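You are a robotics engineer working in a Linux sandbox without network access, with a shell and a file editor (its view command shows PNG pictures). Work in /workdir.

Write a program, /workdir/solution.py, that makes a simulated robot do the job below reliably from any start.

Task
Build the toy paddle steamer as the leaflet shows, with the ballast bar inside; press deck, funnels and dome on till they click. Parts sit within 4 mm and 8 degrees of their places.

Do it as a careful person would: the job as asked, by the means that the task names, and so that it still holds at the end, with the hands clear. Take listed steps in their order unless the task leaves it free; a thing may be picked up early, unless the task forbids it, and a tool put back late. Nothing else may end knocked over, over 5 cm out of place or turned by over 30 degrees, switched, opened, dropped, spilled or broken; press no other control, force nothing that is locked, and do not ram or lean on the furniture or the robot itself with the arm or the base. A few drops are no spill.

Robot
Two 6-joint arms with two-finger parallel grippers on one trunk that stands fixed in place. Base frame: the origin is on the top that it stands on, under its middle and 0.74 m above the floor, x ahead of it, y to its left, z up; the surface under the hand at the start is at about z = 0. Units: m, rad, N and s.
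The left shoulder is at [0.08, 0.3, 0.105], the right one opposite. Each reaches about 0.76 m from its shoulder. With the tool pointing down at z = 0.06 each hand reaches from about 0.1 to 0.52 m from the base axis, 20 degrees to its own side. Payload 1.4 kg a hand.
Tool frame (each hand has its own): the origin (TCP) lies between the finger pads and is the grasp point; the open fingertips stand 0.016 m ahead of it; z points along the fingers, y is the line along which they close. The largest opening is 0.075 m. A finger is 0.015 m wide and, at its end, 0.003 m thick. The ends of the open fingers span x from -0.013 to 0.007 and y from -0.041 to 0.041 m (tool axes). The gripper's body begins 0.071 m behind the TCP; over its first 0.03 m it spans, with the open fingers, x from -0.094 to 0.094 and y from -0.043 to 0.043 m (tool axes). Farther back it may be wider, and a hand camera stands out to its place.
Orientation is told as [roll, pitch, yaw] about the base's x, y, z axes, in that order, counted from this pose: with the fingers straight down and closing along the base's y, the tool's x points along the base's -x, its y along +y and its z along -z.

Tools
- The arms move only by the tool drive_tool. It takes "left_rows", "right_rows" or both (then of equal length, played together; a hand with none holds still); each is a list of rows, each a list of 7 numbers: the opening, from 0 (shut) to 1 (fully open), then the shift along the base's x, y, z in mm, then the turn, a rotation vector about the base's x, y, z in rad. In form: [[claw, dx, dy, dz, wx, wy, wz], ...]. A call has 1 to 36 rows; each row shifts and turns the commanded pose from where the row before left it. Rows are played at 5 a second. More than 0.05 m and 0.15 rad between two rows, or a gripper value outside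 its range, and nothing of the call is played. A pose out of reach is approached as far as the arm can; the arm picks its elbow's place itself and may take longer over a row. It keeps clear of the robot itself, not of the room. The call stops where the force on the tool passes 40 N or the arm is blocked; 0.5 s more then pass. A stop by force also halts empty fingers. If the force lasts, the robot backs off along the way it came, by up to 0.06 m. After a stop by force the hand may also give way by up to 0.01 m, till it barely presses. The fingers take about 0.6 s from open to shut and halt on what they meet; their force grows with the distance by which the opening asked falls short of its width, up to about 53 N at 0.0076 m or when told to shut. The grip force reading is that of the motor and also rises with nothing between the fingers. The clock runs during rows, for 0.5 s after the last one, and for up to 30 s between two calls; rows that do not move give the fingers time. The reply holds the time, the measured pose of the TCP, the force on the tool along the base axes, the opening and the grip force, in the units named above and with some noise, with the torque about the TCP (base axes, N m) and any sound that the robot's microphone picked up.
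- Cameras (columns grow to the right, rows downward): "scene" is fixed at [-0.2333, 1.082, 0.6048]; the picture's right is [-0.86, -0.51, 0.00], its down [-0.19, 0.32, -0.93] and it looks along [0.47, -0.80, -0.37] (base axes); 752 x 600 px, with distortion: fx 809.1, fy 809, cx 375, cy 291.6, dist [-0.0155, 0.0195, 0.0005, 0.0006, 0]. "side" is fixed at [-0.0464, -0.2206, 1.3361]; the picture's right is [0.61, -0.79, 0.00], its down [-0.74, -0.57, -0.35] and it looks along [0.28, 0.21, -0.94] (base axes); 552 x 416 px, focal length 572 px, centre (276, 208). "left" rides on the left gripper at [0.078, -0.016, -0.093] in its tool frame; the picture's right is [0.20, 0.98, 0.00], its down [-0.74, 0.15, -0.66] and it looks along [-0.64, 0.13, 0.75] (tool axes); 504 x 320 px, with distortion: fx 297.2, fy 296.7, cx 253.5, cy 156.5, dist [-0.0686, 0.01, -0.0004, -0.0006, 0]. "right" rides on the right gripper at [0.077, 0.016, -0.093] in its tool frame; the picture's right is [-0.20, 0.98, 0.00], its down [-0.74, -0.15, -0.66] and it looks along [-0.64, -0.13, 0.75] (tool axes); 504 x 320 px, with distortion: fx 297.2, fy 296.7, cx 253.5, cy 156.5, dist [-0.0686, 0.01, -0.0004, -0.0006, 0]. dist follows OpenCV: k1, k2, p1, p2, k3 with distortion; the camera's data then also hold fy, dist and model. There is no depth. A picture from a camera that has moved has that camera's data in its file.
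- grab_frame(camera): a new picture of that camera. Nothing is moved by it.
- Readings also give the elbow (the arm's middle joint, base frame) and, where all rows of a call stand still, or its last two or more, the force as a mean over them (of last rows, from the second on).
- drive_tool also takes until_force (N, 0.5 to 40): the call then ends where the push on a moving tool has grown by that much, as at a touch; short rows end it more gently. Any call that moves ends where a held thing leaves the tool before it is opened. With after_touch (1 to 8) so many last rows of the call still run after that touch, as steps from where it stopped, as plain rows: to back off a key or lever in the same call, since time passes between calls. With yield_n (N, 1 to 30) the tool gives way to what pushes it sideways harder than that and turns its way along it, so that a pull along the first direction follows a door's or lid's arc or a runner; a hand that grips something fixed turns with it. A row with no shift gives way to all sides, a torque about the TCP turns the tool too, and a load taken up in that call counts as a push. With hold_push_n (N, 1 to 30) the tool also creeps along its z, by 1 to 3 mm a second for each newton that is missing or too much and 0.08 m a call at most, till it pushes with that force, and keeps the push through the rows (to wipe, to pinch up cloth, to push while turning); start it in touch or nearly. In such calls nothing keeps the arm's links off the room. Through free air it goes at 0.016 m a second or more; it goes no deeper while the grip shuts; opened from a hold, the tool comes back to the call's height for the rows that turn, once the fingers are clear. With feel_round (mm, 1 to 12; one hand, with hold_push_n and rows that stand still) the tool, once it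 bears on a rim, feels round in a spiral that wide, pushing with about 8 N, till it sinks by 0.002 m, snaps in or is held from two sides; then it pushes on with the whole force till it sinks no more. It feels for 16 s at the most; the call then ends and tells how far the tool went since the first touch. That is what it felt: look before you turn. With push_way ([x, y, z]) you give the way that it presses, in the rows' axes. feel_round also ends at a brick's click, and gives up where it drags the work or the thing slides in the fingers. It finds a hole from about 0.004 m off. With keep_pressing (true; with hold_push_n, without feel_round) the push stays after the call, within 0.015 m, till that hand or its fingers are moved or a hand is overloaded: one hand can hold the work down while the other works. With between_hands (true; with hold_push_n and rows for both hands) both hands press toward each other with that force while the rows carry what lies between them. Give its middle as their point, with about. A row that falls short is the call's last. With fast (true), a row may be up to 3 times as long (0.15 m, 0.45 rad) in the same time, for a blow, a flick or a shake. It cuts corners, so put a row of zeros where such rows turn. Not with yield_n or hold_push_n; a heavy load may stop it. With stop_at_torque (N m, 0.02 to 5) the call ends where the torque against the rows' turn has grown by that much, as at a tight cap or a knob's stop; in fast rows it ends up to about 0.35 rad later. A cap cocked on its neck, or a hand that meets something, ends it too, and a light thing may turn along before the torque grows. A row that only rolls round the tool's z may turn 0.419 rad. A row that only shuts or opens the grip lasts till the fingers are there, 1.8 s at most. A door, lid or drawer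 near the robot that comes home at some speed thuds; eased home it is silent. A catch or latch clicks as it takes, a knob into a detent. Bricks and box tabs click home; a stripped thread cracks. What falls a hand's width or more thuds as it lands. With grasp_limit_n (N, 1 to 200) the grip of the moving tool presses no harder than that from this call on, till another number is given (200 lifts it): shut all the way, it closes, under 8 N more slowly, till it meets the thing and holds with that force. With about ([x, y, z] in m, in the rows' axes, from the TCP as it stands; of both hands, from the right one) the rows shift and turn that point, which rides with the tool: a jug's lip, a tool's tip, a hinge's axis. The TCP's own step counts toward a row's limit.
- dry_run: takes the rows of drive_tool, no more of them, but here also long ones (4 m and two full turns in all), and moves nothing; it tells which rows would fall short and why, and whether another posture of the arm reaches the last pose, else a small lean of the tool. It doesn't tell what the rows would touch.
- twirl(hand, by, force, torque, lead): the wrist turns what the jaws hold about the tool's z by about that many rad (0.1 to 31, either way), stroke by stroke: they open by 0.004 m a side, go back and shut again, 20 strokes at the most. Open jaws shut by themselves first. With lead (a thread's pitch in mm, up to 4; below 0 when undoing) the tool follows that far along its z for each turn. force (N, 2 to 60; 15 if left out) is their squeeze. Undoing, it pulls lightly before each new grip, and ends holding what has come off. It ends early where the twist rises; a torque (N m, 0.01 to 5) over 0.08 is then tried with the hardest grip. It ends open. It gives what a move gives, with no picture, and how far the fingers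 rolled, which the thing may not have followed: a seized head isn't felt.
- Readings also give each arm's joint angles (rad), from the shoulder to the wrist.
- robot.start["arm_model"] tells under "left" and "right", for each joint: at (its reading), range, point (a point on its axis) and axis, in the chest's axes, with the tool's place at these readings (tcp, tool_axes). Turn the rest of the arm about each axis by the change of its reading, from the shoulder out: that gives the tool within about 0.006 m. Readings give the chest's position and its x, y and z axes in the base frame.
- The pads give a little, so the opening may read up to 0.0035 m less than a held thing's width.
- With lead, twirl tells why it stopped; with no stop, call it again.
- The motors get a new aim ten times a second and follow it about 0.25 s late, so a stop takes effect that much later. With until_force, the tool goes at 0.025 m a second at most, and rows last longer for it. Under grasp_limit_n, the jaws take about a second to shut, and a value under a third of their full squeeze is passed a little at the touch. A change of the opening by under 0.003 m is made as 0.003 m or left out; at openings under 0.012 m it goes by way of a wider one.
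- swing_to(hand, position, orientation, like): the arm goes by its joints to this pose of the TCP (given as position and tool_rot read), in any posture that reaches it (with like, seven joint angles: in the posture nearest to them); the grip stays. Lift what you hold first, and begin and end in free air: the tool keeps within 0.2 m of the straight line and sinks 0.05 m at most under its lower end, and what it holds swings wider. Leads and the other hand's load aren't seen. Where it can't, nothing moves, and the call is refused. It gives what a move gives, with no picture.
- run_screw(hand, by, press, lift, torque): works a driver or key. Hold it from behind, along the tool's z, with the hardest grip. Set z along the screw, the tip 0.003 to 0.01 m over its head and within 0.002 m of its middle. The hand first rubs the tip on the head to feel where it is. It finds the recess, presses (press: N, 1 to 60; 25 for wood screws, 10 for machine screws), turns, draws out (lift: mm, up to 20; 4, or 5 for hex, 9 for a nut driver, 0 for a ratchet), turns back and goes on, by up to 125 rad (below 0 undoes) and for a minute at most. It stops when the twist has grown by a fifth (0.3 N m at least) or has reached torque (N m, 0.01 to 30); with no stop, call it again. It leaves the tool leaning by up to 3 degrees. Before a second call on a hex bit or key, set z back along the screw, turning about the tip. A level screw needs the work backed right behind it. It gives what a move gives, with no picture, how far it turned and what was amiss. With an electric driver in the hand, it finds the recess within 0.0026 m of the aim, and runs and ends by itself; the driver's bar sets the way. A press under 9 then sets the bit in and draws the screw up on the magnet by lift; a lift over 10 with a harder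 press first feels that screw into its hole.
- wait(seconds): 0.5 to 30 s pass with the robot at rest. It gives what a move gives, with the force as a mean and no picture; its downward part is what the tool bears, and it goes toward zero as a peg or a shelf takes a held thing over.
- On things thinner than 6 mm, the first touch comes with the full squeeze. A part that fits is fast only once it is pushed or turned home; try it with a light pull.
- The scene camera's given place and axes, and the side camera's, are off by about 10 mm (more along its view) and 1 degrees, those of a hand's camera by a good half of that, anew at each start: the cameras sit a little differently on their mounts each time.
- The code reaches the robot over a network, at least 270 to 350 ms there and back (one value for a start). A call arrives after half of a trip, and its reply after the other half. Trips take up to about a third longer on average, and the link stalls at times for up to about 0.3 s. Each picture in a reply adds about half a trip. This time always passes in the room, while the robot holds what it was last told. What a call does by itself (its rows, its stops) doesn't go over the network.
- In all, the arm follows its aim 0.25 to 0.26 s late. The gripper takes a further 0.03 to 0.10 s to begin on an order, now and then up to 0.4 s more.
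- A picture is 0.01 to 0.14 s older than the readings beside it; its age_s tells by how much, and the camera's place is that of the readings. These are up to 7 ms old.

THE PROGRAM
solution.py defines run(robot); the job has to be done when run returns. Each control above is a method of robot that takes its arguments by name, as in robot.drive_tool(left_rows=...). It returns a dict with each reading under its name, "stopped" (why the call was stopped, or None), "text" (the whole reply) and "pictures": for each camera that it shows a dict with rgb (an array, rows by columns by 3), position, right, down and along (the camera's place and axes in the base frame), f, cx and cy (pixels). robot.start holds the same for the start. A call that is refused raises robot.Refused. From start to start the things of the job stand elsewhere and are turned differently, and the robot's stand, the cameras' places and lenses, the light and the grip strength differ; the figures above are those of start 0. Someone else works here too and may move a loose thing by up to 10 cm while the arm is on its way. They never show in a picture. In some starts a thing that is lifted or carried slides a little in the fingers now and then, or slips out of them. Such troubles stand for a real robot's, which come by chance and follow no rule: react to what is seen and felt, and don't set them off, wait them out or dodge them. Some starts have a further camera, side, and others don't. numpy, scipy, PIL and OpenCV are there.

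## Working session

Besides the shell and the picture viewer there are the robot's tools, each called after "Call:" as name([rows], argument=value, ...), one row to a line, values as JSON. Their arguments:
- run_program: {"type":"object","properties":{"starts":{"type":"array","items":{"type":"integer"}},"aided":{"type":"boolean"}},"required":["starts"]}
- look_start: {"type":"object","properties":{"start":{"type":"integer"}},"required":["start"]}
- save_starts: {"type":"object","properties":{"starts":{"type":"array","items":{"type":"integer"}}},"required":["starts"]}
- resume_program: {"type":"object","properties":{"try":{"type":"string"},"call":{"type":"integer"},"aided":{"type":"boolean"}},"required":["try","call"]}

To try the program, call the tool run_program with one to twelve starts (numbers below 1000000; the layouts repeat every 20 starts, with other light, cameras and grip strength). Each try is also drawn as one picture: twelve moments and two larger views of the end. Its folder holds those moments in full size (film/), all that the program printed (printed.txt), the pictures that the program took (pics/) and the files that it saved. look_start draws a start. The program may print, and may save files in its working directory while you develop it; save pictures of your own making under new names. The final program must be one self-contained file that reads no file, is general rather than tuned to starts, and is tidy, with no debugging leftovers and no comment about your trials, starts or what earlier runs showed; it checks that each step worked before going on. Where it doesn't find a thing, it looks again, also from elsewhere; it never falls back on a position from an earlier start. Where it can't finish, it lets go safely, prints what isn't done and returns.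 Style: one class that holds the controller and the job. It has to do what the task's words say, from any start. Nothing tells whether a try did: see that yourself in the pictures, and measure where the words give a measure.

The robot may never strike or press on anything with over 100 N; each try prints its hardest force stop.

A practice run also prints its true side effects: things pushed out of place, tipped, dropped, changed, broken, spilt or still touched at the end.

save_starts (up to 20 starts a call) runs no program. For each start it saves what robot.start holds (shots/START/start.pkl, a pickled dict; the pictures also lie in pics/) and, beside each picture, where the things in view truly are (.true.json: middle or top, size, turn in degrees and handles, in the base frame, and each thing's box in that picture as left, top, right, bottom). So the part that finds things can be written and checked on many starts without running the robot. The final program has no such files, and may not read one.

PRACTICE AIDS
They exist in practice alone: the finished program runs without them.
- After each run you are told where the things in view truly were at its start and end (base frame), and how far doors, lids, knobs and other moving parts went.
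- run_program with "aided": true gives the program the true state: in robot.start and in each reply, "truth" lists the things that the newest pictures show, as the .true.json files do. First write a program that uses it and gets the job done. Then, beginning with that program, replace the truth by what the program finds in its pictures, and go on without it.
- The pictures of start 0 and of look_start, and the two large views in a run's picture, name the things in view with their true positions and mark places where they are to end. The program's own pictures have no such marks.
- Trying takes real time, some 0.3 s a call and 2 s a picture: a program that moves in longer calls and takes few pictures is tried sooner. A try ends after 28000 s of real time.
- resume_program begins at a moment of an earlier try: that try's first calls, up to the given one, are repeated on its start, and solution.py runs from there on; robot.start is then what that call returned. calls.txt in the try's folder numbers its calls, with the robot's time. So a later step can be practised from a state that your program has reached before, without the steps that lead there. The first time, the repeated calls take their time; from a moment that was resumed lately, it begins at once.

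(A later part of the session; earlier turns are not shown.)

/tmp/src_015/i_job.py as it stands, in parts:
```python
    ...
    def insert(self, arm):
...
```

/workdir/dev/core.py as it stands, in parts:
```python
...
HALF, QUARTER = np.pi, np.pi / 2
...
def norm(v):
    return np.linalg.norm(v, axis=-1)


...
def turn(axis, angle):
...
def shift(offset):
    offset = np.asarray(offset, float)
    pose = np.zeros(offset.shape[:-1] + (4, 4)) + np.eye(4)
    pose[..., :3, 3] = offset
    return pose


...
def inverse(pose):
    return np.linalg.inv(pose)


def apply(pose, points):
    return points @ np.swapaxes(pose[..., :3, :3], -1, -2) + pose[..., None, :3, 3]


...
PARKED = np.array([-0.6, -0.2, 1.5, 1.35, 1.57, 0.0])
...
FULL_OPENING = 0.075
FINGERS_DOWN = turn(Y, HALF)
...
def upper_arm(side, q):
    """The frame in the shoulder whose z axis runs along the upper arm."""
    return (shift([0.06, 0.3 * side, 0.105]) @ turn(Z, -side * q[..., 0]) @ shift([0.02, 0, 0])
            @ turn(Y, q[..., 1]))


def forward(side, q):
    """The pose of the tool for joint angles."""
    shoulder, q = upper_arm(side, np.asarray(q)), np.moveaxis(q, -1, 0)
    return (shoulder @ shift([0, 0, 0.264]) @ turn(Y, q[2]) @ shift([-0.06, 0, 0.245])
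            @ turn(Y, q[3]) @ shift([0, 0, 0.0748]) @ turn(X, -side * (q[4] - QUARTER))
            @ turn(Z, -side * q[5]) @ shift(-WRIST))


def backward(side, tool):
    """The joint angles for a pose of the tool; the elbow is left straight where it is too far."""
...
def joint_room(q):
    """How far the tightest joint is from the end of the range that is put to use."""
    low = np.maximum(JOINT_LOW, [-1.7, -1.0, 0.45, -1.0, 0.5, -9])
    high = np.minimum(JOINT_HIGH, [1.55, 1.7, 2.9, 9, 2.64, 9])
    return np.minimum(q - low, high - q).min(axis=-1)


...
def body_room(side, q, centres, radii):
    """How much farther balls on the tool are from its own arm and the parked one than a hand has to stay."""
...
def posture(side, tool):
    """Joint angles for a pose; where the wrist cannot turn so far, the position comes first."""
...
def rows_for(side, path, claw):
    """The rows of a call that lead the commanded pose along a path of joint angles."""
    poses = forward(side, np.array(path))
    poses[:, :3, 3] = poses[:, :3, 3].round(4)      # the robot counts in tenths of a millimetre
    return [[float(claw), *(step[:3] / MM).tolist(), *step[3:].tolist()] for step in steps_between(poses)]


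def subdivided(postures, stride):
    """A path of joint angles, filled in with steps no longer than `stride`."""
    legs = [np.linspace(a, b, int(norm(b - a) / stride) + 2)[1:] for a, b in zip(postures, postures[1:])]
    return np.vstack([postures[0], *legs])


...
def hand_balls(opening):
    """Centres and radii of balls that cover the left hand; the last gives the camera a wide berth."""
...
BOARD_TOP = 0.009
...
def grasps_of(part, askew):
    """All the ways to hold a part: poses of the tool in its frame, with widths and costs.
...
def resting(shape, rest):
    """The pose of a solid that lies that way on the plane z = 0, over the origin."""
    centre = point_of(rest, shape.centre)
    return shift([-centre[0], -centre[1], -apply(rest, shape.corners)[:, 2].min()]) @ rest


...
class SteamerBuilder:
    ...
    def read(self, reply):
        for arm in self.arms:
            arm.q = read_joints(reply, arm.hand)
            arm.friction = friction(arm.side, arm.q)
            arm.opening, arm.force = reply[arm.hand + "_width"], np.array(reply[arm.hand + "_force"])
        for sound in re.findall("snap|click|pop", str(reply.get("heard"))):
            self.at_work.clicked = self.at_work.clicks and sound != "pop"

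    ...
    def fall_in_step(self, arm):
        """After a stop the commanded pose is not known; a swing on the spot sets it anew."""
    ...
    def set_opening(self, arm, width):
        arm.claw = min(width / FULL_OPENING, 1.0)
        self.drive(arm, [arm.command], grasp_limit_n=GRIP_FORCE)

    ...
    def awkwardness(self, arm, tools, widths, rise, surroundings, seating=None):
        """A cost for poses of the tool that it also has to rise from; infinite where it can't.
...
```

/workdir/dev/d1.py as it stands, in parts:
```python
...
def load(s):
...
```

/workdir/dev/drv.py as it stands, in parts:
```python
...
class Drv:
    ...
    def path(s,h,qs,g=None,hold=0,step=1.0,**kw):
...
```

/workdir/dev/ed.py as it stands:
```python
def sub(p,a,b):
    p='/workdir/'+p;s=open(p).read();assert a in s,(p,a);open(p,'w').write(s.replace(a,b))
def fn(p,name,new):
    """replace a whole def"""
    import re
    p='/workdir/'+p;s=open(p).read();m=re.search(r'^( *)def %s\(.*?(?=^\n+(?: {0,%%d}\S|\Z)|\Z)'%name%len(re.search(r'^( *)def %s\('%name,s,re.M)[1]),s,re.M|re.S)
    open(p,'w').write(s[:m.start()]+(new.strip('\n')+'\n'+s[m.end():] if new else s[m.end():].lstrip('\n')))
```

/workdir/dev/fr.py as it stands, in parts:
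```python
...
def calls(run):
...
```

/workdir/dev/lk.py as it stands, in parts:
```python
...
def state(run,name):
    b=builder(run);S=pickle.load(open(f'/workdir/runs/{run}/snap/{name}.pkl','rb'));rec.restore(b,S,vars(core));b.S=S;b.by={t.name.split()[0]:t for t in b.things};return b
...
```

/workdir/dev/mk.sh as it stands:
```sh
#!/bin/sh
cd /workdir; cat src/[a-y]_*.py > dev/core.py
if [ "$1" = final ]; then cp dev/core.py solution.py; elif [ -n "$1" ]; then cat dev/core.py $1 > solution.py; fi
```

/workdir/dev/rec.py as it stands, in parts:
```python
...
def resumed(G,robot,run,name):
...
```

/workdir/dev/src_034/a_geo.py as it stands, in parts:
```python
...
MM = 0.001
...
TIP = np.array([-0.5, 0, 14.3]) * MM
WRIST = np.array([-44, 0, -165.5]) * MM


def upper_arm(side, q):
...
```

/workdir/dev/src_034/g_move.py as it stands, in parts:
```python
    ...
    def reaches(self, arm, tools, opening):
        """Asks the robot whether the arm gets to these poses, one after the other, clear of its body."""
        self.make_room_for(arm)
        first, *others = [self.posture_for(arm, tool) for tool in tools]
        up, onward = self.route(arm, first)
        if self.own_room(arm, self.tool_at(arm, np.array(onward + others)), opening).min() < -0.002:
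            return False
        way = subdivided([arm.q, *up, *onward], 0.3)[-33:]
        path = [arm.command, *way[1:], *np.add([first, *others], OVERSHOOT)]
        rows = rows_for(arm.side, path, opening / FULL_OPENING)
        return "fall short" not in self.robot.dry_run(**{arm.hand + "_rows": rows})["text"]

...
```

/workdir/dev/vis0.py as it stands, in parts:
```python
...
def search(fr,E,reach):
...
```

```bash
cd /workdir && cat > dev/tail_probe.py <<'EOF'


def run(robot):
    import sys
    sys.path.insert(0, '/workdir/dev')
    import rec
    b, go = rec.resumed(globals(), robot, '038_start267', 'plan_92')

    def job(b):
        b.robot.n = 84
        b.read(robot.start)
        for arm in b.arms:
            arm.command, arm.claw = PARKED, 0.002 / FULL_OPENING
            b.fall_in_step(arm)
        arm = b.arms[0]
        for heading, tilt, opening in [(0, 0, 0), (0, 0.3, 0), (QUARTER, 0, 0), (QUARTER, 0, 0.03), (0, 0, 0.07), (0, 0.3, 0.07)]:
            for z in (0.016, 0.035):
                out = []
                for y in np.arange(0.18, 0.45, 0.02):
                    R = turn(Z, heading * np.sign(y - 0.299)) @ turn(Y, tilt) @ FINGERS_DOWN
                    tools = [shift([0.2, y, 0.1]) @ R, shift([0.2, y, z]) @ R]
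                    way = subdivided([arm.command, posture(1, tools[0]), posture(1, tools[1])], 0.3)
                    rows = rows_for(1, way, opening / FULL_OPENING)
                    n = len(rows)
                    rows += [[opening / FULL_OPENING, -40, 0, 0, 0, 0, 0]] + [[opening / FULL_OPENING, -4, 0, 0, 0, 0, 0]] * min(22, 35 - n)
                    text = robot.dry_run(left_rows=rows)["text"]
                    m = re.search(r'\(row (\d+): ([^;]*); short by ([\d.]+)', text)
                    if not m:
                        out.append('ok')
                    else:
                        out.append('%.0f%s' % (160 - 4 * (int(m[1]) - n - 1) + float(m[3]) * 1000, '' if 'body' in m[2] else '?'))
                print('h%.1f t%.1f o%.2f z%.3f' % (heading, tilt, opening, z), ' '.join('%4s' % o for o in out))
    go(job)
EOF
sh dev/mk.sh dev/tail_probe.py
```

```text
(no output)
```

Call:
resume_program(try="036_start267", call=84, aided=true)

```text
start 267: the program ran to its end; ended at 306 s after 170 calls; force stops 0; side effects: none; picture: runs/039_start267/film.png
truly, at the start (base frame, m): ballast bar middle [0.195, 0.387, 0.01], turned 99.0 degrees; paddle wheel middle [0.27, 0.229, 0.036], turned -90.0 degrees; toy cabin middle [0.474, 0.26, 0.023], turned 99.0 degrees; cabin roof middle [0.465, -0.17, 0.03], turned -90.0 degrees; toy wheelhouse middle [0.195, -0.179, 0.023], turned -169.0 degrees; toy lifebuoy middle [0.379, -0.338, 0.011], turned -13.0 degrees; toy barrel middle [0.292, -0.299, 0.022], turned 124.0 degrees; toy mast middle [0.275, -0.16, 0.049], turned -90.0 degrees; toy deck middle [0.201, 0.096, 0.038], turned -46.0 degrees; toy funnel middle [0.464, -0.02, 0.02], turned 169.0 degrees; toy funnel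 middle [0.334, -0.264, 0.02], turned -63.0 degrees; wheelhouse dome middle [0.503, -0.298, 0.018], turned 5.0 degrees; grey work board middle [0.365, 0.03, 0.02], turned -90.0 degrees; yellow t-shirt middle [0.324, 0.564, 0.032], its own corners (two of the hem, then the upper outer ends) [[0.235, 0.556, 0.002], [0.309, 0.569, 0.001], [0.368, 0.466, 0.001], [0.265, 0.64, 0.001]], the middle of its top edge [0.411, 0.541, 0.002], 22% lying open; toy hull middle [0.345, 0.031, 0.037], turned -90.0 degrees; paddle steamer leaflet middle [0.624, -0.035, 0.133], turned -90.0 degrees
truly, at the end (base frame, m): ballast bar middle [0.133, 0.368, 0.01], turned 99.0 degrees; paddle wheel middle [0.27, 0.229, 0.036], turned -90.0 degrees; toy cabin middle [0.474, 0.26, 0.023], turned 99.0 degrees; cabin roof middle [0.465, -0.17, 0.03], turned -90.0 degrees; toy wheelhouse middle [0.195, -0.179, 0.023], turned -169.0 degrees; toy lifebuoy middle [0.379, -0.338, 0.011], turned -13.0 degrees; toy barrel middle [0.292, -0.299, 0.022], turned 124.0 degrees; toy mast middle [0.275, -0.16, 0.049], turned -90.0 degrees; toy deck middle [0.201, 0.096, 0.038], turned -46.0 degrees; toy funnel middle [0.464, -0.02, 0.02], turned 169.0 degrees; toy funnel middle [0.334, -0.264, 0.02], turned -63.0 degrees; wheelhouse dome middle [0.503, -0.298, 0.018], turned 5.0 degrees; yellow t-shirt middle [0.324, 0.564, 0.032], its own corners (two of the hem, then the upper outer ends) [[0.235, 0.556, 0.002], [0.309, 0.569, 0.001], [0.368, 0.466, 0.001], [0.265, 0.64, 0.001]], the middle of its top edge [0.411, 0.541, 0.002], 22% lying open
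h0.0 t0.0 o0.00 z0.016  101  111  118  127  184  186  175  183  173  193  193  108   96   ok
h0.0 t0.0 o0.00 z0.035   92  108  118  127  156  171  195  173  193  180  186  106   85   ok
h0.0 t0.3 o0.00 z0.016   89  103  107  107  137  175  191  194  191  181  165  100   84   ok
h0.0 t0.3 o0.00 z0.035   85  106  113  113  115  168  183  187  182  172  149  102   78   ok
h1.6 t0.0 o0.00 z0.016  146  147  152  147  153  162  171  170  160  135  124  115  102   91
h1.6 t0.0 o0.00 z0.035  143  146  143  137  153  161  171  170  160  134  116  107   95   83
h1.6 t0.0 o0.03 z0.016  146  147  152  147  153  162  171  170  160  135  124  115  102   91
h1.6 t0.0 o0.03 z0.035  143  146  143  137  153  161  171  170  160  134  116  107   95   83
h0.0 t0.0 o0.07 z0.016  101  111  118  127  184  186  175  183  173  193  193  108   96   ok
h0.0 t0.0 o0.07 z0.035   92  108  118  127  156  171  195  173  193  180  186  106   85   ok
h0.0 t0.3 o0.07 z0.016   89  103  107  107  137  175  191  194  191  181  165  100   84   ok
h0.0 t0.3 o0.07 z0.035   85  106  113  113  115  168  183  187  182  172  149  102   78   ok
calls 86 real 95 cpu 2 sim 239.7 MB 141
```

```bash
cd /workdir && cat > dev/tail_probe.py <<'EOF'


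def run(robot):
    import sys
    sys.path.insert(0, '/workdir/dev')
    import rec
    b, go = rec.resumed(globals(), robot, '038_start267', 'plan_92')

    def job(b):
        b.robot.n = 84
        b.read(robot.start)
        print('opening now', b.arms[0].opening)
        for arm in b.arms:
            arm.command, arm.claw = PARKED, 0.002 / FULL_OPENING
            b.fall_in_step(arm)
        arm = b.arms[0]
        for heading, tilt, opening in [(QUARTER, 0, 0), (QUARTER, 0.3, 0), (QUARTER, 0.6, 0), (QUARTER, 0.9, 0), (1.0, 0.6, 0), (QUARTER, 0, 0.03), (QUARTER, 0, 0.075), (QUARTER, 0.6, 0.075)]:
            b.set_opening(arm, opening)
            for z in (0.025,):
                out = []
                for y in np.arange(0.18, 0.45, 0.02):
                    R = turn(Y, tilt) @ turn(Z, heading * np.sign(y - 0.299)) @ FINGERS_DOWN
                    tools = [shift([0.2, y, 0.1]) @ R, shift([0.2, y, z]) @ R]
                    way = subdivided([arm.command, posture(1, tools[0]), posture(1, tools[1])], 0.3)
                    rows = rows_for(1, way, opening / FULL_OPENING)
                    n = len(rows)
                    rows += [[opening / FULL_OPENING, -40, 0, 0, 0, 0, 0]] + [[opening / FULL_OPENING, -4, 0, 0, 0, 0, 0]] * min(22, 35 - n)
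                    text = robot.dry_run(left_rows=rows)["text"]
                    m = re.search(r'\(row (\d+): ([^;]*); short by ([\d.]+)', text)
                    if not m:
                        out.append('ok')
                    else:
                        out.append('%.0f%s' % (160 - 4 * (int(m[1]) - n - 1) + float(m[3]) * 1000, '' if 'body' in m[2] else '?'))
                print('h%.1f t%.1f o%.2f z%.3f' % (heading, tilt, opening, z), ' '.join('%4s' % o for o in out))
    go(job)
EOF
sh dev/mk.sh dev/tail_probe.py
```

```text
(no output)
```

Call:
resume_program(try="036_start267", call=84, aided=true)

```text
start 267: the program ran to its end; ended at 296 s after 122 calls; force stops 0; side effects: none; picture: runs/040_start267/film.png
truly, at the start (base frame, m): ballast bar middle [0.195, 0.387, 0.01], turned 99.0 degrees; paddle wheel middle [0.27, 0.229, 0.036], turned -90.0 degrees; toy cabin middle [0.474, 0.26, 0.023], turned 99.0 degrees; cabin roof middle [0.465, -0.17, 0.03], turned -90.0 degrees; toy wheelhouse middle [0.195, -0.179, 0.023], turned -169.0 degrees; toy lifebuoy middle [0.379, -0.338, 0.011], turned -13.0 degrees; toy barrel middle [0.292, -0.299, 0.022], turned 124.0 degrees; toy mast middle [0.275, -0.16, 0.049], turned -90.0 degrees; toy deck middle [0.201, 0.096, 0.038], turned -46.0 degrees; toy funnel middle [0.464, -0.02, 0.02], turned 169.0 degrees; toy funnel middle [0.334, -0.264, 0.02], turned -63.0 degrees; wheelhouse dome middle [0.503, -0.298, 0.018], turned 5.0 degrees; grey work board middle [0.365, 0.03, 0.02], turned -90.0 degrees; yellow t-shirt middle [0.324, 0.564, 0.032], its own corners (two of the hem, then the upper outer ends) [[0.235, 0.556, 0.002], [0.309, 0.569, 0.001], [0.368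, 0.466, 0.001], [0.265, 0.64, 0.001]], the middle of its top edge [0.411, 0.541, 0.002], 22% lying open; toy hull middle [0.345, 0.031, 0.037], turned -90.0 degrees; paddle steamer leaflet middle [0.624, -0.035, 0.133], turned -90.0 degrees
truly, at the end (base frame, m): ballast bar middle [0.133, 0.368, 0.01], turned 99.0 degrees; paddle wheel middle [0.27, 0.229, 0.036], turned -90.0 degrees; toy cabin middle [0.474, 0.26, 0.023], turned 99.0 degrees; cabin roof middle [0.465, -0.17, 0.03], turned -90.0 degrees; toy wheelhouse middle [0.195, -0.179, 0.023], turned -169.0 degrees; toy lifebuoy middle [0.379, -0.338, 0.011], turned -13.0 degrees; toy barrel middle [0.292, -0.299, 0.022], turned 124.0 degrees; toy mast middle [0.275, -0.16, 0.049], turned -90.0 degrees; toy deck middle [0.201, 0.096, 0.038], turned -46.0 degrees; toy funnel middle [0.464, -0.02, 0.02], turned 169.0 degrees; toy funnel middle [0.334, -0.264, 0.02], turned -63.0 degrees; wheelhouse dome middle [0.503, -0.298, 0.018], turned 5.0 degrees; yellow t-shirt middle [0.324, 0.564, 0.032], its own corners (two of the hem, then the upper outer ends) [[0.235, 0.556, 0.002], [0.309, 0.569, 0.001], [0.368, 0.466, 0.001], [0.265, 0.64, 0.001]], the middle of its top edge [0.411, 0.541, 0.002], 22% lying open
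opening now 0.0028
h1.6 t0.0 o0.00 z0.025  144  147  147  139  155  162  171  170  160  135  118  109   99   87
h1.6 t0.3 o0.00 z0.025  113  116  115  117  134  142  148  145  134  108  108   99   76   ok
h1.6 t0.6 o0.00 z0.025   83  100  107  107  111  118  122  119  108  105  105   96   ok   ok
h1.6 t0.9 o0.00 z0.025   ok   97  105  105  104  101  103  102  103  103  102   93   ok   ok
h1.0 t0.6 o0.00 z0.025  114  124  131  134  129  113  112  106   97  107  106  102   96   86
h1.6 t0.0 o0.03 z0.025  144  147  147  142  158  165  171  170  160  141  134  126   99   87
h1.6 t0.0 o0.07 z0.025  144  151  158  163  182  188  191  190  183  164  157  148   99   87
h1.6 t0.6 o0.07 z0.025  115  142  148  148  143  148  150  148  142  146  145  137   ok   ok
calls 94 real 65 cpu 2 sim 289.8 MB 141
```

```bash
cd /workdir && cat > dev/moves.py <<'EOF'
import glob,pickle,numpy as np
seen={}
starts=set()
for f in sorted(glob.glob('runs/*/calls.pkl')):
    run=f.split('/')[1];st=int(run.split('start')[1])
    try:C=pickle.load(open(f,'rb'))
    except Exception: continue
    if len(C)>400:starts.add(st)
    last={}
    for n,name,kw,r in C:
        for t in r.get('truth') or []:
            if t['name']=='toy funnel' or 'centre' not in t:continue
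            c=np.array(t['centre'])
            if t['name'] in last:
                c0,y0=last[t['name']]
                if np.linalg.norm(c-c0)>0.02 and abs(c[2]-c0[2])<0.012 and abs(t.get('yaw',0)-y0)<=1 and np.linalg.norm(c-c0)<0.11:
                    seen.setdefault((st,t['name']),(run,n,c0,c))
            last[t['name']]=c,t.get('yaw',0)
print(len(starts),'starts')
for k,v in seen.items():print(k,v[1],v[2],v[3],round(np.linalg.norm(v[3]-v[2]),3))
EOF
python dev/moves.py; python - <<'EOF'
import pickle
C=pickle.load(open('/workdir/runs/038_start267/calls.pkl','rb'))
for c in C[:10]:print(c[0],c[1],c[3].get('left_width'))
EOF
```

```text
99 starts
(21, 'paddle wheel') 120 [0.219 0.328 0.06 ] [0.297 0.26  0.071] 0.104
(49, 'toy deck') 145 [0.438 0.258 0.04 ] [0.464 0.207 0.04 ] 0.057
(50, 'ballast bar') 55 [0.236 0.444 0.017] [0.277 0.403 0.017] 0.058
(61, 'cabin roof') 381 [0.291 0.134 0.126] [0.349 0.136 0.126] 0.058
(63, 'toy cabin') 348 [ 0.292 -0.015  0.125] [ 0.35  -0.012  0.126] 0.058
(63, 'cabin roof') 392 [ 0.289 -0.014  0.122] [ 0.227 -0.015  0.128] 0.062
(65, 'toy cabin') 303 [ 0.342 -0.066  0.127] [ 0.281 -0.068  0.133] 0.061
(65, 'cabin roof') 348 [ 0.341 -0.064  0.121] [ 0.28  -0.066  0.13 ] 0.062
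(71, 'cabin roof') 465 [ 0.29  -0.066  0.117] [ 0.23  -0.067  0.123] 0.06
(72, 'cabin roof') 326 [0.285 0.036 0.128] [0.225 0.035 0.133] 0.06
(73, 'cabin roof') 424 [0.342 0.082 0.122] [0.28  0.081 0.129] 0.062
(74, 'ballast bar') 56 [0.175 0.357 0.008] [0.158 0.385 0.008] 0.033
(74, 'toy cabin') 450 [0.341 0.035 0.125] [0.4   0.036 0.128] 0.059
(74, 'cabin roof') 501 [0.335 0.035 0.122] [0.274 0.034 0.127] 0.061
(75, 'toy barrel') 263 [ 0.2   -0.334  0.013] [ 0.175 -0.274  0.013] 0.065
(75, 'cabin roof') 421 [ 0.343 -0.065  0.122] [ 0.283 -0.065  0.128] 0.06
(77, 'cabin roof') 324 [ 0.291 -0.015  0.128] [ 0.232 -0.017  0.136] 0.06
(78, 'toy cabin') 341 [0.341 0.035 0.126] [0.402 0.036 0.13 ] 0.061
(78, 'cabin roof') 393 [0.338 0.035 0.122] [0.278 0.032 0.129] 0.06
(79, 'cabin roof') 330 [ 0.29  -0.016  0.123] [ 0.229 -0.018  0.13 ] 0.061
(80, 'cabin roof') 342 [0.338 0.084 0.124] [0.276 0.084 0.132] 0.063
(82, 'toy cabin') 312 [0.291 0.033 0.126] [0.349 0.035 0.131] 0.058
(82, 'cabin roof') 358 [0.292 0.032 0.125] [0.231 0.029 0.131] 0.061
(83, 'toy cabin') 496 [ 0.293 -0.016  0.122] [ 0.353 -0.013  0.128] 0.06
(83, 'cabin roof') 553 [ 0.29  -0.017  0.127] [ 0.23  -0.02   0.132] 0.06
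(84, 'cabin roof') 348 [0.292 0.081 0.126] [0.232 0.081 0.135] 0.061
(86, 'cabin roof') 468 [ 0.289 -0.012  0.124] [ 0.23  -0.013  0.131] 0.059
(87, 'toy cabin') 350 [0.343 0.037 0.124] [0.401 0.04  0.125] 0.058
(87, 'cabin roof') 401 [0.339 0.035 0.131] [0.279 0.033 0.137] 0.06
(90, 'toy cabin') 313 [0.339 0.138 0.127] [0.398 0.137 0.133] 0.059
(90, 'toy wheelhouse') 568 [0.335 0.119 0.151] [0.288 0.117 0.156] 0.047
(94, 'cabin roof') 368 [0.342 0.035 0.121] [0.281 0.034 0.13 ] 0.062
(85, 'toy cabin') 292 [ 0.341 -0.067  0.128] [ 0.281 -0.069  0.135] 0.06
(85, 'cabin roof') 336 [ 0.339 -0.063  0.128] [ 0.28  -0.065  0.132] 0.059
(92, 'toy cabin') 327 [0.291 0.032 0.127] [0.352 0.033 0.131] 0.061
(92, 'cabin roof') 372 [0.288 0.034 0.127] [0.226 0.032 0.132] 0.062
(93, 'toy cabin') 374 [0.343 0.085 0.123] [0.282 0.085 0.13 ] 0.061
(93, 'cabin roof') 416 [0.341 0.084 0.122] [0.28  0.083 0.131] 0.062
(95, 'toy deck') 524 [0.444 0.176 0.051] [0.476 0.174 0.04 ] 0.034
(95, 'toy cabin') 795 [ 0.338 -0.075  0.126] [ 0.387 -0.055  0.115] 0.054
(95, 'cabin roof') 842 [ 0.34  -0.071  0.125] [ 0.279 -0.073  0.131] 0.061
(98, 'cabin roof') 413 [0.339 0.03  0.121] [0.278 0.029 0.126] 0.061
(100, 'toy cabin') 389 [0.345 0.085 0.129] [0.408 0.086 0.133] 0.063
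(102, 'cabin roof') 590 [0.292 0.033 0.128] [0.229 0.032 0.136] 0.064
(105, 'toy cabin') 545 [ 0.343 -0.069  0.122] [ 0.284 -0.071  0.129] 0.059
(105, 'cabin roof') 595 [ 0.342 -0.066  0.119] [ 0.281 -0.068  0.119] 0.061
(108, 'toy cabin') 414 [ 0.292 -0.014  0.126] [ 0.353 -0.011  0.129] 0.061
(108, 'cabin roof') 469 [ 0.288 -0.015  0.123] [ 0.227 -0.015  0.129] 0.061
(110, 'toy deck') 255 [0.212 0.448 0.049] [0.248 0.449 0.045] 0.036
(110, 'toy wheelhouse') 804 [0.338 0.121 0.15 ] [0.287 0.132 0.158] 0.053
(116, 'cabin roof') 465 [0.34  0.133 0.103] [0.399 0.135 0.106] 0.059
(119, 'toy cabin') 444 [ 0.292 -0.02   0.126] [ 0.35  -0.015  0.131] 0.058
(119, 'cabin roof') 485 [ 0.288 -0.019  0.123] [ 0.228 -0.018  0.13 ] 0.06
(121, 'cabin roof') 336 [0.291 0.135 0.125] [0.351 0.137 0.132] 0.06
(123, 'toy cabin') 1033 [ 0.297 -0.016  0.126] [ 0.357 -0.013  0.132] 0.06
(123, 'wheelhouse dome') 1410 [ 0.3   -0.071  0.149] [ 0.239 -0.063  0.156] 0.062
(124, 'toy cabin') 566 [0.294 0.093 0.127] [0.354 0.088 0.134] 0.061
(125, 'toy cabin') 296 [ 0.341 -0.067  0.127] [ 0.281 -0.068  0.134] 0.06
(125, 'cabin roof') 344 [ 0.339 -0.062  0.123] [ 0.279 -0.065  0.131] 0.061
(126, 'cabin roof') 460 [ 0.288 -0.016  0.123] [ 0.227 -0.017  0.129] 0.061
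(127, 'toy cabin') 333 [0.343 0.037 0.126] [0.4   0.04  0.127] 0.057
(127, 'cabin roof') 378 [0.341 0.034 0.122] [0.28  0.033 0.127] 0.061
(128, 'toy cabin') 332 [ 0.295 -0.012  0.124] [ 0.353 -0.009  0.129] 0.058
(128, 'cabin roof') 393 [ 0.291 -0.014  0.123] [ 0.228 -0.013  0.131] 0.064
(129, 'toy cabin') 302 [0.343 0.035 0.126] [0.403 0.035 0.128] 0.06
(129, 'cabin roof') 353 [0.341 0.036 0.122] [0.281 0.035 0.128] 0.06
(130, 'toy wheelhouse') 637 [0.337 0.118 0.149] [0.293 0.118 0.155] 0.044
(131, 'toy cabin') 313 [ 0.294 -0.069  0.127] [ 0.234 -0.068  0.133] 0.06
(131, 'cabin roof') 362 [ 0.29  -0.068  0.125] [ 0.229 -0.069  0.131] 0.061
(132, 'ballast bar') 62 [0.235 0.349 0.017] [0.222 0.295 0.017] 0.056
(132, 'cabin roof') 428 [0.288 0.034 0.122] [0.225 0.035 0.128] 0.063
(133, 'toy cabin') 360 [0.341 0.087 0.126] [0.281 0.09  0.136] 0.061
(133, 'cabin roof') 410 [0.342 0.084 0.12 ] [0.281 0.083 0.13 ] 0.062
(141, 'toy lifebuoy') 251 [0.293 0.207 0.08 ] [0.307 0.267 0.083] 0.062
(141, 'toy cabin') 356 [0.294 0.134 0.129] [0.352 0.132 0.135] 0.058
(141, 'cabin roof') 405 [0.292 0.133 0.124] [0.352 0.135 0.125] 0.06
(142, 'toy deck') 162 [0.395 0.239 0.04 ] [0.376 0.165 0.04 ] 0.076
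(142, 'toy cabin') 379 [0.291 0.034 0.121] [0.348 0.035 0.124] 0.057
(142, 'cabin roof') 428 [0.291 0.032 0.128] [0.229 0.031 0.135] 0.062
(143, 'toy cabin') 384 [ 0.291 -0.015  0.126] [ 0.35  -0.009  0.128] 0.059
(143, 'cabin roof') 431 [ 0.287 -0.015  0.125] [ 0.228 -0.017  0.132] 0.059
(146, 'toy cabin') 393 [ 0.287 -0.019  0.128] [ 0.364 -0.014  0.123] 0.077
(146, 'cabin roof') 439 [ 0.286 -0.014  0.123] [ 0.227 -0.015  0.128] 0.059
(150, 'toy cabin') 343 [0.341 0.136 0.127] [0.4   0.136 0.135] 0.06
(150, 'cabin roof') 387 [0.336 0.137 0.123] [0.273 0.137 0.132] 0.064
(150, 'toy wheelhouse') 642 [0.337 0.117 0.155] [0.292 0.126 0.164] 0.047
(152, 'cabin roof') 373 [0.291 0.034 0.132] [0.23  0.034 0.138] 0.061
(153, 'toy cabin') 397 [0.344 0.087 0.126] [0.283 0.085 0.131] 0.061
(154, 'cabin roof') 400 [0.402 0.036 0.116] [0.339 0.033 0.122] 0.063
(156, 'toy cabin') 323 [0.341 0.131 0.127] [0.399 0.133 0.13 ] 0.058
(156, 'cabin roof') 374 [0.341 0.13  0.12 ] [0.28  0.129 0.13 ] 0.062
(157, 'toy cabin') 299 [ 0.291 -0.017  0.125] [ 0.353 -0.013  0.13 ] 0.062
(157, 'cabin roof') 356 [ 0.288 -0.018  0.126] [ 0.228 -0.017  0.131] 0.06
(158, 'toy cabin') 355 [0.342 0.035 0.126] [0.403 0.037 0.127] 0.061
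(158, 'cabin roof') 413 [0.34  0.036 0.122] [0.28  0.035 0.127] 0.06
(159, 'cabin roof') 360 [ 0.288 -0.012  0.123] [ 0.228 -0.014  0.129] 0.06
(160, 'cabin roof') 351 [0.339 0.087 0.129] [0.277 0.085 0.137] 0.063
(161, 'toy cabin') 342 [0.292 0.135 0.131] [0.347 0.136 0.134] 0.055
(161, 'cabin roof') 482 [0.292 0.134 0.104] [0.351 0.132 0.108] 0.059
(164, 'toy cabin') 378 [0.29  0.084 0.127] [0.35  0.085 0.132] 0.06
(164, 'cabin roof') 428 [0.287 0.086 0.131] [0.229 0.084 0.138] 0.058
(165, 'toy cabin') 297 [ 0.344 -0.067  0.129] [ 0.284 -0.069  0.136] 0.06
(165, 'cabin roof') 339 [ 0.342 -0.065  0.121] [ 0.282 -0.065  0.129] 0.061
(166, 'toy cabin') 334 [ 0.289 -0.015  0.128] [ 0.366 -0.008  0.126] 0.077
(166, 'cabin roof') 381 [ 0.29  -0.016  0.119] [ 0.23  -0.018  0.125] 0.06
(167, 'toy cabin') 366 [0.345 0.041 0.121] [0.4   0.045 0.12 ] 0.055
(167, 'cabin roof') 417 [0.343 0.037 0.122] [0.28  0.037 0.129] 0.063
(168, 'cabin roof') 370 [ 0.286 -0.012  0.122] [ 0.227 -0.013  0.126] 0.059
(169, 'toy cabin') 309 [0.343 0.036 0.126] [0.403 0.036 0.13 ] 0.06
(169, 'cabin roof') 364 [0.342 0.036 0.121] [0.282 0.034 0.128] 0.06
(171, 'toy cabin') 331 [ 0.293 -0.067  0.127] [ 0.233 -0.066  0.133] 0.06
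(171, 'cabin roof') 383 [ 0.289 -0.064  0.125] [ 0.23  -0.066  0.135] 0.06
(174, 'cabin roof') 418 [0.339 0.038 0.127] [0.28  0.036 0.133] 0.059
(178, 'toy cabin') 326 [0.343 0.034 0.125] [0.404 0.035 0.13 ] 0.061
(246, 'cabin roof') 388 [ 0.289 -0.016  0.123] [ 0.23  -0.017  0.128] 0.059
(252, 'cabin roof') 362 [0.291 0.036 0.13 ] [0.229 0.037 0.137] 0.062
(252, 'toy wheelhouse') 508 [ 0.274 -0.306  0.028] [ 0.341 -0.254  0.028] 0.085
(259, 'toy cabin') 285 [0.292 0.32  0.023] [0.28  0.262 0.023] 0.059
85 swing_to 0.0028
86 swing_to 0.0028
87 dry_run None
88 drive_tool 0.0748
89 grab_frame None
90 dry_run None
91 drive_tool 0.0748
92 grab_frame None
93 dry_run None
94 dry_run None
```

```bash
cd /workdir && cat > dev/tail_probe.py <<'EOF'


def run(robot):
    import sys, pickle
    sys.path.insert(0, '/workdir/dev')
    import rec
    b, go = rec.resumed(globals(), robot, '038_start267', 'plan_92')

    def job(b):
        b.robot.n = 84
        b.read(robot.start)
        for arm in b.arms:
            arm.command, arm.claw = PARKED, 0.002 / FULL_OPENING
            b.fall_in_step(arm)
        rng, out = np.random.default_rng(1), []
        for arm in b.arms:
          for opening in (0.003, 0.03, 0.05, 0.075):
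            b.set_opening(arm, opening)
            count = 0
            while count < (70 if arm.side > 0 else 40):
                R = turn(Y, rng.uniform(-0.1, 0.8)) @ turn(X, rng.uniform(-0.6, 0.6)) @ turn(Z, rng.uniform(-HALF, HALF)) @ FINGERS_DOWN
                y, z = arm.side * rng.uniform(0.15, 0.45), rng.uniform(0.014, 0.045)
                xs = 0.2 - 0.005 * np.arange(26)
                tools = shift(np.c_[xs, np.full(26, y), np.full(26, z)]) @ R
                centres, radii = hand_balls(opening)
                q = backward(arm.side, tools)
                room = joint_room(q)
                if room[:14].min() < 0.03 or (apply(tools[0], centres)[:, 2] - radii).min() < 0:
                    continue
                last = np.argmax(np.r_[room, -1] < 0.02)
                way = subdivided([arm.command, posture(arm.side, shift([0.05, 0, 0.06]) @ tools[0]), q[0]], 0.45)
                rows = rows_for(arm.side, np.vstack([way, q[1:last]]), arm.claw)[:36]
                text = robot.dry_run(**{arm.hand + "_rows": rows})["text"]
                out.append((arm.side, arm.opening, np.vstack([way, q[1:last]])[1:37], len(way) - 1, text))
                count += 1
        pickle.dump(out, open('probe.pkl', 'wb'))
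    go(job)
EOF
sh dev/mk.sh dev/tail_probe.py; grep -n "reaches(\|own_room(\|body_room(" src/*.py
```

```text
src/a_geo.py:177:def body_room(side, q, centres, radii):
src/f_find.py:178:            if self.reaches(arm, lifted(tool, [0, 0.04]), FULL_OPENING):
src/g_move.py:43:    def reaches(self, arm, tools, opening):
src/g_move.py:48:        if self.own_room(arm, self.tool_at(arm, np.array(onward + others)), opening).min() < -0.002:
src/g_move.py:153:    def own_room(self, arm, tools, opening):
src/g_move.py:157:        return np.minimum(body_room(arm.side, self.readings_for(arm, tools) + OVERSHOOT, *hand),
src/g_move.py:158:                          body_room(arm.side, backward(arm.side, tools), *hand) + 0.004)
src/g_move.py:168:        own = self.own_room(arm, tools, opening)
src/g_move.py:171:            own = np.minimum(own, body_room(arm.side, backward(arm.side, tools), load, 0))
src/g_move.py:190:                       self.own_room(arm, self.tool_at(arm, np.array(up + down)), 0.05).min() + 0.018)
src/h_plan.py:47:                own = self.own_room(arm, lifted(tools[some][free, None], [0, rise, 0.05]), opening).min(axis=1)
src/h_plan.py:112:            elif self.reaches(arm, way, min(width + JAW_PLAY, FULL_OPENING)):
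src/i_job.py:12:            if (room > radii).all() and self.own_room(arm, tools, opening).min() > 2 * margin:
```

Call:
resume_program(try="036_start267", call=84, aided=true)

```text
start 267: the program ran to its end; ended at 426 s after 450 calls; force stops 0; side effects: none; picture: runs/041_start267/film.png
truly, at the start (base frame, m): ballast bar middle [0.195, 0.387, 0.01], turned 99.0 degrees; paddle wheel middle [0.27, 0.229, 0.036], turned -90.0 degrees; toy cabin middle [0.474, 0.26, 0.023], turned 99.0 degrees; cabin roof middle [0.465, -0.17, 0.03], turned -90.0 degrees; toy wheelhouse middle [0.195, -0.179, 0.023], turned -169.0 degrees; toy lifebuoy middle [0.379, -0.338, 0.011], turned -13.0 degrees; toy barrel middle [0.292, -0.299, 0.022], turned 124.0 degrees; toy mast middle [0.275, -0.16, 0.049], turned -90.0 degrees; toy deck middle [0.201, 0.096, 0.038], turned -46.0 degrees; toy funnel middle [0.464, -0.02, 0.02], turned 169.0 degrees; toy funnel middle [0.334, -0.264, 0.02], turned -63.0 degrees; wheelhouse dome middle [0.503, -0.298, 0.018], turned 5.0 degrees; grey work board middle [0.365, 0.03, 0.02], turned -90.0 degrees; yellow t-shirt middle [0.324, 0.564, 0.032], its own corners (two of the hem, then the upper outer ends) [[0.235, 0.556, 0.002], [0.309, 0.569, 0.001], [0.368, 0.466, 0.001], [0.265, 0.64, 0.001]], the middle of its top edge [0.411, 0.541, 0.002], 22% lying open; toy hull middle [0.345, 0.031, 0.037], turned -90.0 degrees; paddle steamer leaflet middle [0.624, -0.035, 0.133], turned -90.0 degrees
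truly, at the end (base frame, m): ballast bar middle [0.133, 0.368, 0.01], turned 99.0 degrees; paddle wheel middle [0.27, 0.229, 0.036], turned -90.0 degrees; toy cabin middle [0.474, 0.26, 0.023], turned 99.0 degrees; cabin roof middle [0.465, -0.17, 0.03], turned -90.0 degrees; toy wheelhouse middle [0.195, -0.179, 0.023], turned -169.0 degrees; toy lifebuoy middle [0.379, -0.338, 0.011], turned -13.0 degrees; toy barrel middle [0.292, -0.299, 0.022], turned 124.0 degrees; toy mast middle [0.275, -0.16, 0.049], turned -90.0 degrees; toy deck middle [0.201, 0.096, 0.038], turned -46.0 degrees; toy funnel middle [0.464, -0.02, 0.02], turned 169.0 degrees; toy funnel middle [0.334, -0.264, 0.02], turned -63.0 degrees; wheelhouse dome middle [0.503, -0.298, 0.018], turned 5.0 degrees; yellow t-shirt middle [0.324, 0.564, 0.032], its own corners (two of the hem, then the upper outer ends) [[0.235, 0.556, 0.002], [0.309, 0.569, 0.001], [0.368, 0.466, 0.001], [0.265, 0.64, 0.001]], the middle of its top edge [0.411, 0.541, 0.002], 22% lying open
calls 94 real 218 cpu 3 sim 410.5 MB 141
```

```bash
cd /workdir/dev && export OMP_NUM_THREADS=1 && cat > bf.py <<'EOF'
import pickle,re,sys
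from core import *
from scipy.optimize import least_squares
np.set_printoptions(precision=1,suppress=True,linewidth=200)
P=pickle.load(open('../runs/041_start267/probe.pkl','rb'))
B=[];ok=[]
for side,op,path,n,text in P:
    m=re.search(r'\(row (\d+): ([^;]*); short by ([\d.]+)',text)
    if not m: ok.append((side,op,path[-1]));continue
    r=int(m[1])-1
    if 'body' not in m[2] or r<n or float(m[3])>0.0065: continue
    f=1-float(m[3])/0.005
    B.append((side,round(op,3),path[r-1]+f*(path[r]-path[r-1])))
print(len(P),len(B),len(ok))
def balls(side,op):
    c,r=hand_balls(round(op,3));return c[:-1]*[1,side,1],r[:-1]
old=np.array([body_room(s,q,*balls(s,o)) for s,o,q in B])*1000
print('old at boundary pct',np.percentile(old,[0,5,25,50,75,95,100]))
D=[]
for s,o,q in B:
    c,r=balls(s,o);p=apply(forward(s,q),c);D.append((p-[0.06,0.3*s,0],apply(inverse(upper_arm(s,q)),p),r))
F,A,R=map(np.array,zip(*D))
def seg(p,l):return norm(p-np.clip(p[...,2:],0,l)*[0,0,1])
def rooms(x):
    hx,hy,hz,m,rf,hf,rs,ra=x/1000
    box=norm(np.maximum(np.abs(F)-[hx,hy,hz],0))-m
    return np.array([box,seg(F,hf)-rf,norm(A)-rs,seg(A,0.264)-ra])-R
def res(x):return rooms(x).min(axis=(0,2))*1000
for x0 in ([30,90,10,12,50,60,54,42],[10,70,30,35,50,60,54,42],[36,100,68,5,40,60,54,42]):
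    s=least_squares(lambda x:np.r_[res(x),0.02*(x-x0)],np.array(x0,float),loss='soft_l1',f_scale=3)
    e=res(s.x);w=rooms(s.x).min(axis=2).argmin(axis=0)
    print(s.x,np.percentile(e,[0,5,25,50,75,95,100]),[(int((w==k).sum()),round(e[w==k].std(),1)) for k in range(4) if (w==k).any()])
EOF
python bf.py; sed -n 150,200p ../src/f_find.py
```

```text
440 291 31
old at boundary pct [-43.3 -19.3  -9.8  -4.5   5.3  23.8  44.4]
[11.7 76.6 44.8 32.  42.1 60.  46.7 42.2] [-15.1  -6.   -2.2  -0.1   2.2   6.3  18. ] [(117, np.float64(3.4)), (139, np.float64(4.1)), (35, np.float64(4.7))]
[11.7 76.6 44.8 32.  36.  60.  46.7 42.2] [-15.1  -6.   -2.2  -0.1   2.2   6.3  18. ] [(117, np.float64(3.4)), (139, np.float64(4.1)), (35, np.float64(4.7))]
[11.8 76.6 44.8 31.9 40.  60.  46.7 42.2] [-15.1  -6.   -2.2  -0.1   2.2   6.3  18. ] [(117, np.float64(3.4)), (139, np.float64(4.1)), (35, np.float64(4.7))]
                self.travel(arm, q, 0.002)
                views.append(self.look(arm))
            self.travel(arm, PARKED)
        return views

    def viewpoint(self, thing, arms, earlier):
        """The arm and posture for a clear view of a thing, from another side than earlier views."""
        target, radius = self.centre_of(thing), thing.shape.radius
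        surroundings = self.surroundings()
        outward, lean, roll = np.mgrid[-0.4:1:0.2, -0.3:0.4:0.3, -1.9:2:0.38].reshape(3, -1)
        options = []
        for arm in arms:
            heading = np.arctan2(target[1] - 0.3 * arm.side, target[0] - 0.06)
            aim = point_of(arm.camera.local, (0.16 + radius) * unit(np.array([0, -0.15, 1])))
            tools = (shift(target) @ turn(Z, heading) @ turn(Y, -outward) @ turn(X, lean)
                     @ turn(Z, roll) @ FINGERS_DOWN @ shift(-aim))
            q = self.readings_for(arm, tools)
            sight = unit(point_of(tools, arm.camera.local[:3, 3]) - target)
            line = target + sight[:, None] * (radius + np.linspace(0.012, 0.15, 15))[:, None]
            cost = (3 * np.abs(np.arcsin(sight[:, 2]) - 0.9) + 0.15 * norm(q - arm.q)
                    + 100 * np.maximum(0.05 - joint_room(q), 0)
                    + ramp(self.at_work.tries, 2, 6) * self.dice.random(len(q))
                    + 20 * ramp(self.clearance(arm, tools, surroundings), 0.025, 0.005)
                    + 2 * ramp(surroundings.query(line, eps=0.1)[0].min(axis=1), 0.012, 0.002))
            for view in earlier:
                cost += 4 * ramp(sight @ unit(view.camera[:3, 3] - target), 0.6, 1)
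            options += [(cost[some], arm, tools[some]) for some in np.argsort(cost)[np.arange(12)**2]]
        for _, arm, tool in sorted(options, key=lambda option: option[0]):
            if self.reaches(arm, lifted(tool, [0, 0.04]), FULL_OPENING):
                return arm, self.posture_for(arm, tool)
        raise RuntimeError(f"no camera can get a view of the {thing.name}")

    def view_from_side(self, thing, arms, views, skip=None):
        """Adds a close view of a thing, from a new side, to the views."""
        arm, q = self.viewpoint(thing, arms, views)
        self.travel(arm, q, FULL_OPENING)
        views.append(self.look(arm, skip))

    def steady(self, part, pose):
        """Tells whether a part can stay in a pose: borne on all sides of its middle, and sunk into nothing."""
        points = apply(pose, part.shape.points)
        gaps = np.minimum(self.height_of(points), self.surroundings(part).query(points, eps=0.1)[0])
        feet = points[gaps < max(gaps.min(), 0) + 0.004] - points.mean(axis=0)
        borne = (feet @ ROUND[:, :3, 0].T).max(axis=0).min() > -0.003
        return borne and gaps.min() > -0.008 and not buried(part.shape, pose, self.solids(part))

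    def examine(self, part, pose):
        """Looks closely at where a part seems to be till it is clear how it lies; tells whether it is there."""
        def rank(result):
            usual = ramp(((result.pose @ part.twins)[:, 2, :3] @ part.rests[:part.usual, 2, :3].T).max(), 0.8, 1)
            likely = 0.1 * (result.deviations is LYING_FLAT) + 0.2 * usual + 0.3 * self.steady(part, result.pose)
```

```bash
cd /workdir && export OMP_NUM_THREADS=1 && cat dev/ed.py && cat > dev/gm.py <<'EOF'
from lk import *
b=state('038_start267','plan_92')
far=cKDTree(np.array([[0.9,0,0.]]))
for nm in ('ballast','barrel','lifebuoy','rear','wheelhouse','dome','cabin'):
    p=b.by[nm];p.tried_grasps=[];p.grasps=grasps_of(p,True)
    if len(p.twins)>8:p.twins=p.twins[::2]
    out=[]
    for x in (0.12,0.135,0.15,0.165,0.18):
        n=k=0
        for y in (0.21,0.255,0.3,0.345,0.39):
            for yaw in (0,1.05,2.1) if nm not in('barrel','lifebuoy','dome') else (0,):
                T=shift([x,y,-BOARD_TOP*0])@turn(Z,yaw)@resting(p.shape,p.rests[0])
                if apply(T,p.shape.corners)[:,0].min()<0.1:continue
                tools=(T@p.twins)[:,None]@p.grasps.tools
                c=b.awkwardness(b.arms[0],tools,p.grasps.widths,0.02,far)
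                n+=1;k+=np.isfinite(c.min())
        out.append('%d/%d'%(k,n))
    print(nm,out,flush=True)
EOF
sh dev/mk.sh; cd dev; time python gm.py
```

```text
def sub(p,a,b):
    p='/workdir/'+p;s=open(p).read();assert a in s,(p,a);open(p,'w').write(s.replace(a,b))
def fn(p,name,new):
    """replace a whole def"""
    import re
    p='/workdir/'+p;s=open(p).read();m=re.search(r'^( *)def %s\(.*?(?=^\n+(?: {0,%%d}\S|\Z)|\Z)'%name%len(re.search(r'^( *)def %s\('%name,s,re.M)[1]),s,re.M|re.S)
    open(p,'w').write(s[:m.start()]+(new.strip('\n')+'\n'+s[m.end():] if new else s[m.end():].lstrip('\n')))
ballast ['0/0', '11/15', '14/15', '15/15', '15/15']
barrel ['2/5', '3/5', '5/5', '5/5', '5/5']
lifebuoy ['2/5', '2/5', '4/5', '5/5', '5/5']
rear ['2/5', '11/15', '15/15', '15/15', '15/15']
wheelhouse ['2/5', '6/15', '13/15', '15/15', '15/15']
dome ['2/5', '2/5', '4/5', '5/5', '5/5']
cabin ['0/0', '0/0', '10/10', '15/15', '15/15']
real	0m32.083s
user	0m30.507s
sys	0m1.559s
```

```bash
cd /workdir && export OMP_NUM_THREADS=1 && cd dev && python - <<'EOF'
from ed import *
fn('src/a_geo.py','body_room','''
def body_room(side, q, centres, radii):
    """How much farther balls on the tool are from its own arm and the parked one than a hand has to stay."""
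    placed, rooms = apply(forward(side, q), centres), []
    for whose, angles, margin in [(side, q, 0.012), (-side, PARKED, 0.035)]:
        foot, arm = placed - [0.06, 0.3 * whose, 0], apply(inverse(upper_arm(whose, angles)), placed)
        rooms += [norm(offsets) - radius - margin for offsets, radius in
                  [(foot - foot.clip(-FOOT_CORE, FOOT_CORE), 0.02), (arm, 0.04),
                   (arm - arm.clip(0, [0, 0, 0.264]), 0.03)]]
    return (np.min(rooms, axis=0) - radii).min(axis=-1)
''')
sub('src/a_geo.py','''WRIST = np.array([-44, 0, -165.5]) * MM
''','''WRIST = np.array([-44, 0, -165.5]) * MM
FOOT_CORE = np.array([12, 77, 45]) * MM                   # half the size of the box inside an arm's rounded foot
''')
sub('src/g_move.py','''            return False
        way = subdivided''','''            return False
        if arm.opening > opening + 0.003:       # the robot judges by the fingers as they stand
            self.set_opening(arm, opening)
        way = subdivided''')
EOF
sh mk.sh; time python gm.py
```

```text
ballast ['0/0', '13/15', '15/15', '15/15', '15/15']
barrel ['3/5', '5/5', '5/5', '5/5', '5/5']
lifebuoy ['2/5', '3/5', '5/5', '5/5', '5/5']
rear ['1/5', '14/15', '15/15', '15/15', '15/15']
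wheelhouse ['2/5', '8/15', '13/15', '15/15', '15/15']
dome ['2/5', '3/5', '5/5', '5/5', '5/5']
cabin ['0/0', '0/0', '10/10', '15/15', '15/15']
real	0m32.198s
user	0m30.397s
sys	0m1.779s
```

```bash
cd /workdir && sh dev/mk.sh dev/tail.py && cat dev/tail.py && df -h /workdir | tail -1
```

```text
def run(robot):
    import sys
    sys.path.insert(0, '/workdir/dev')
    import rec
    b, go = rec.instrument(globals(), robot)
    go(lambda b: b.build())
/dev/vda        252G   25G   57G  31% /
```

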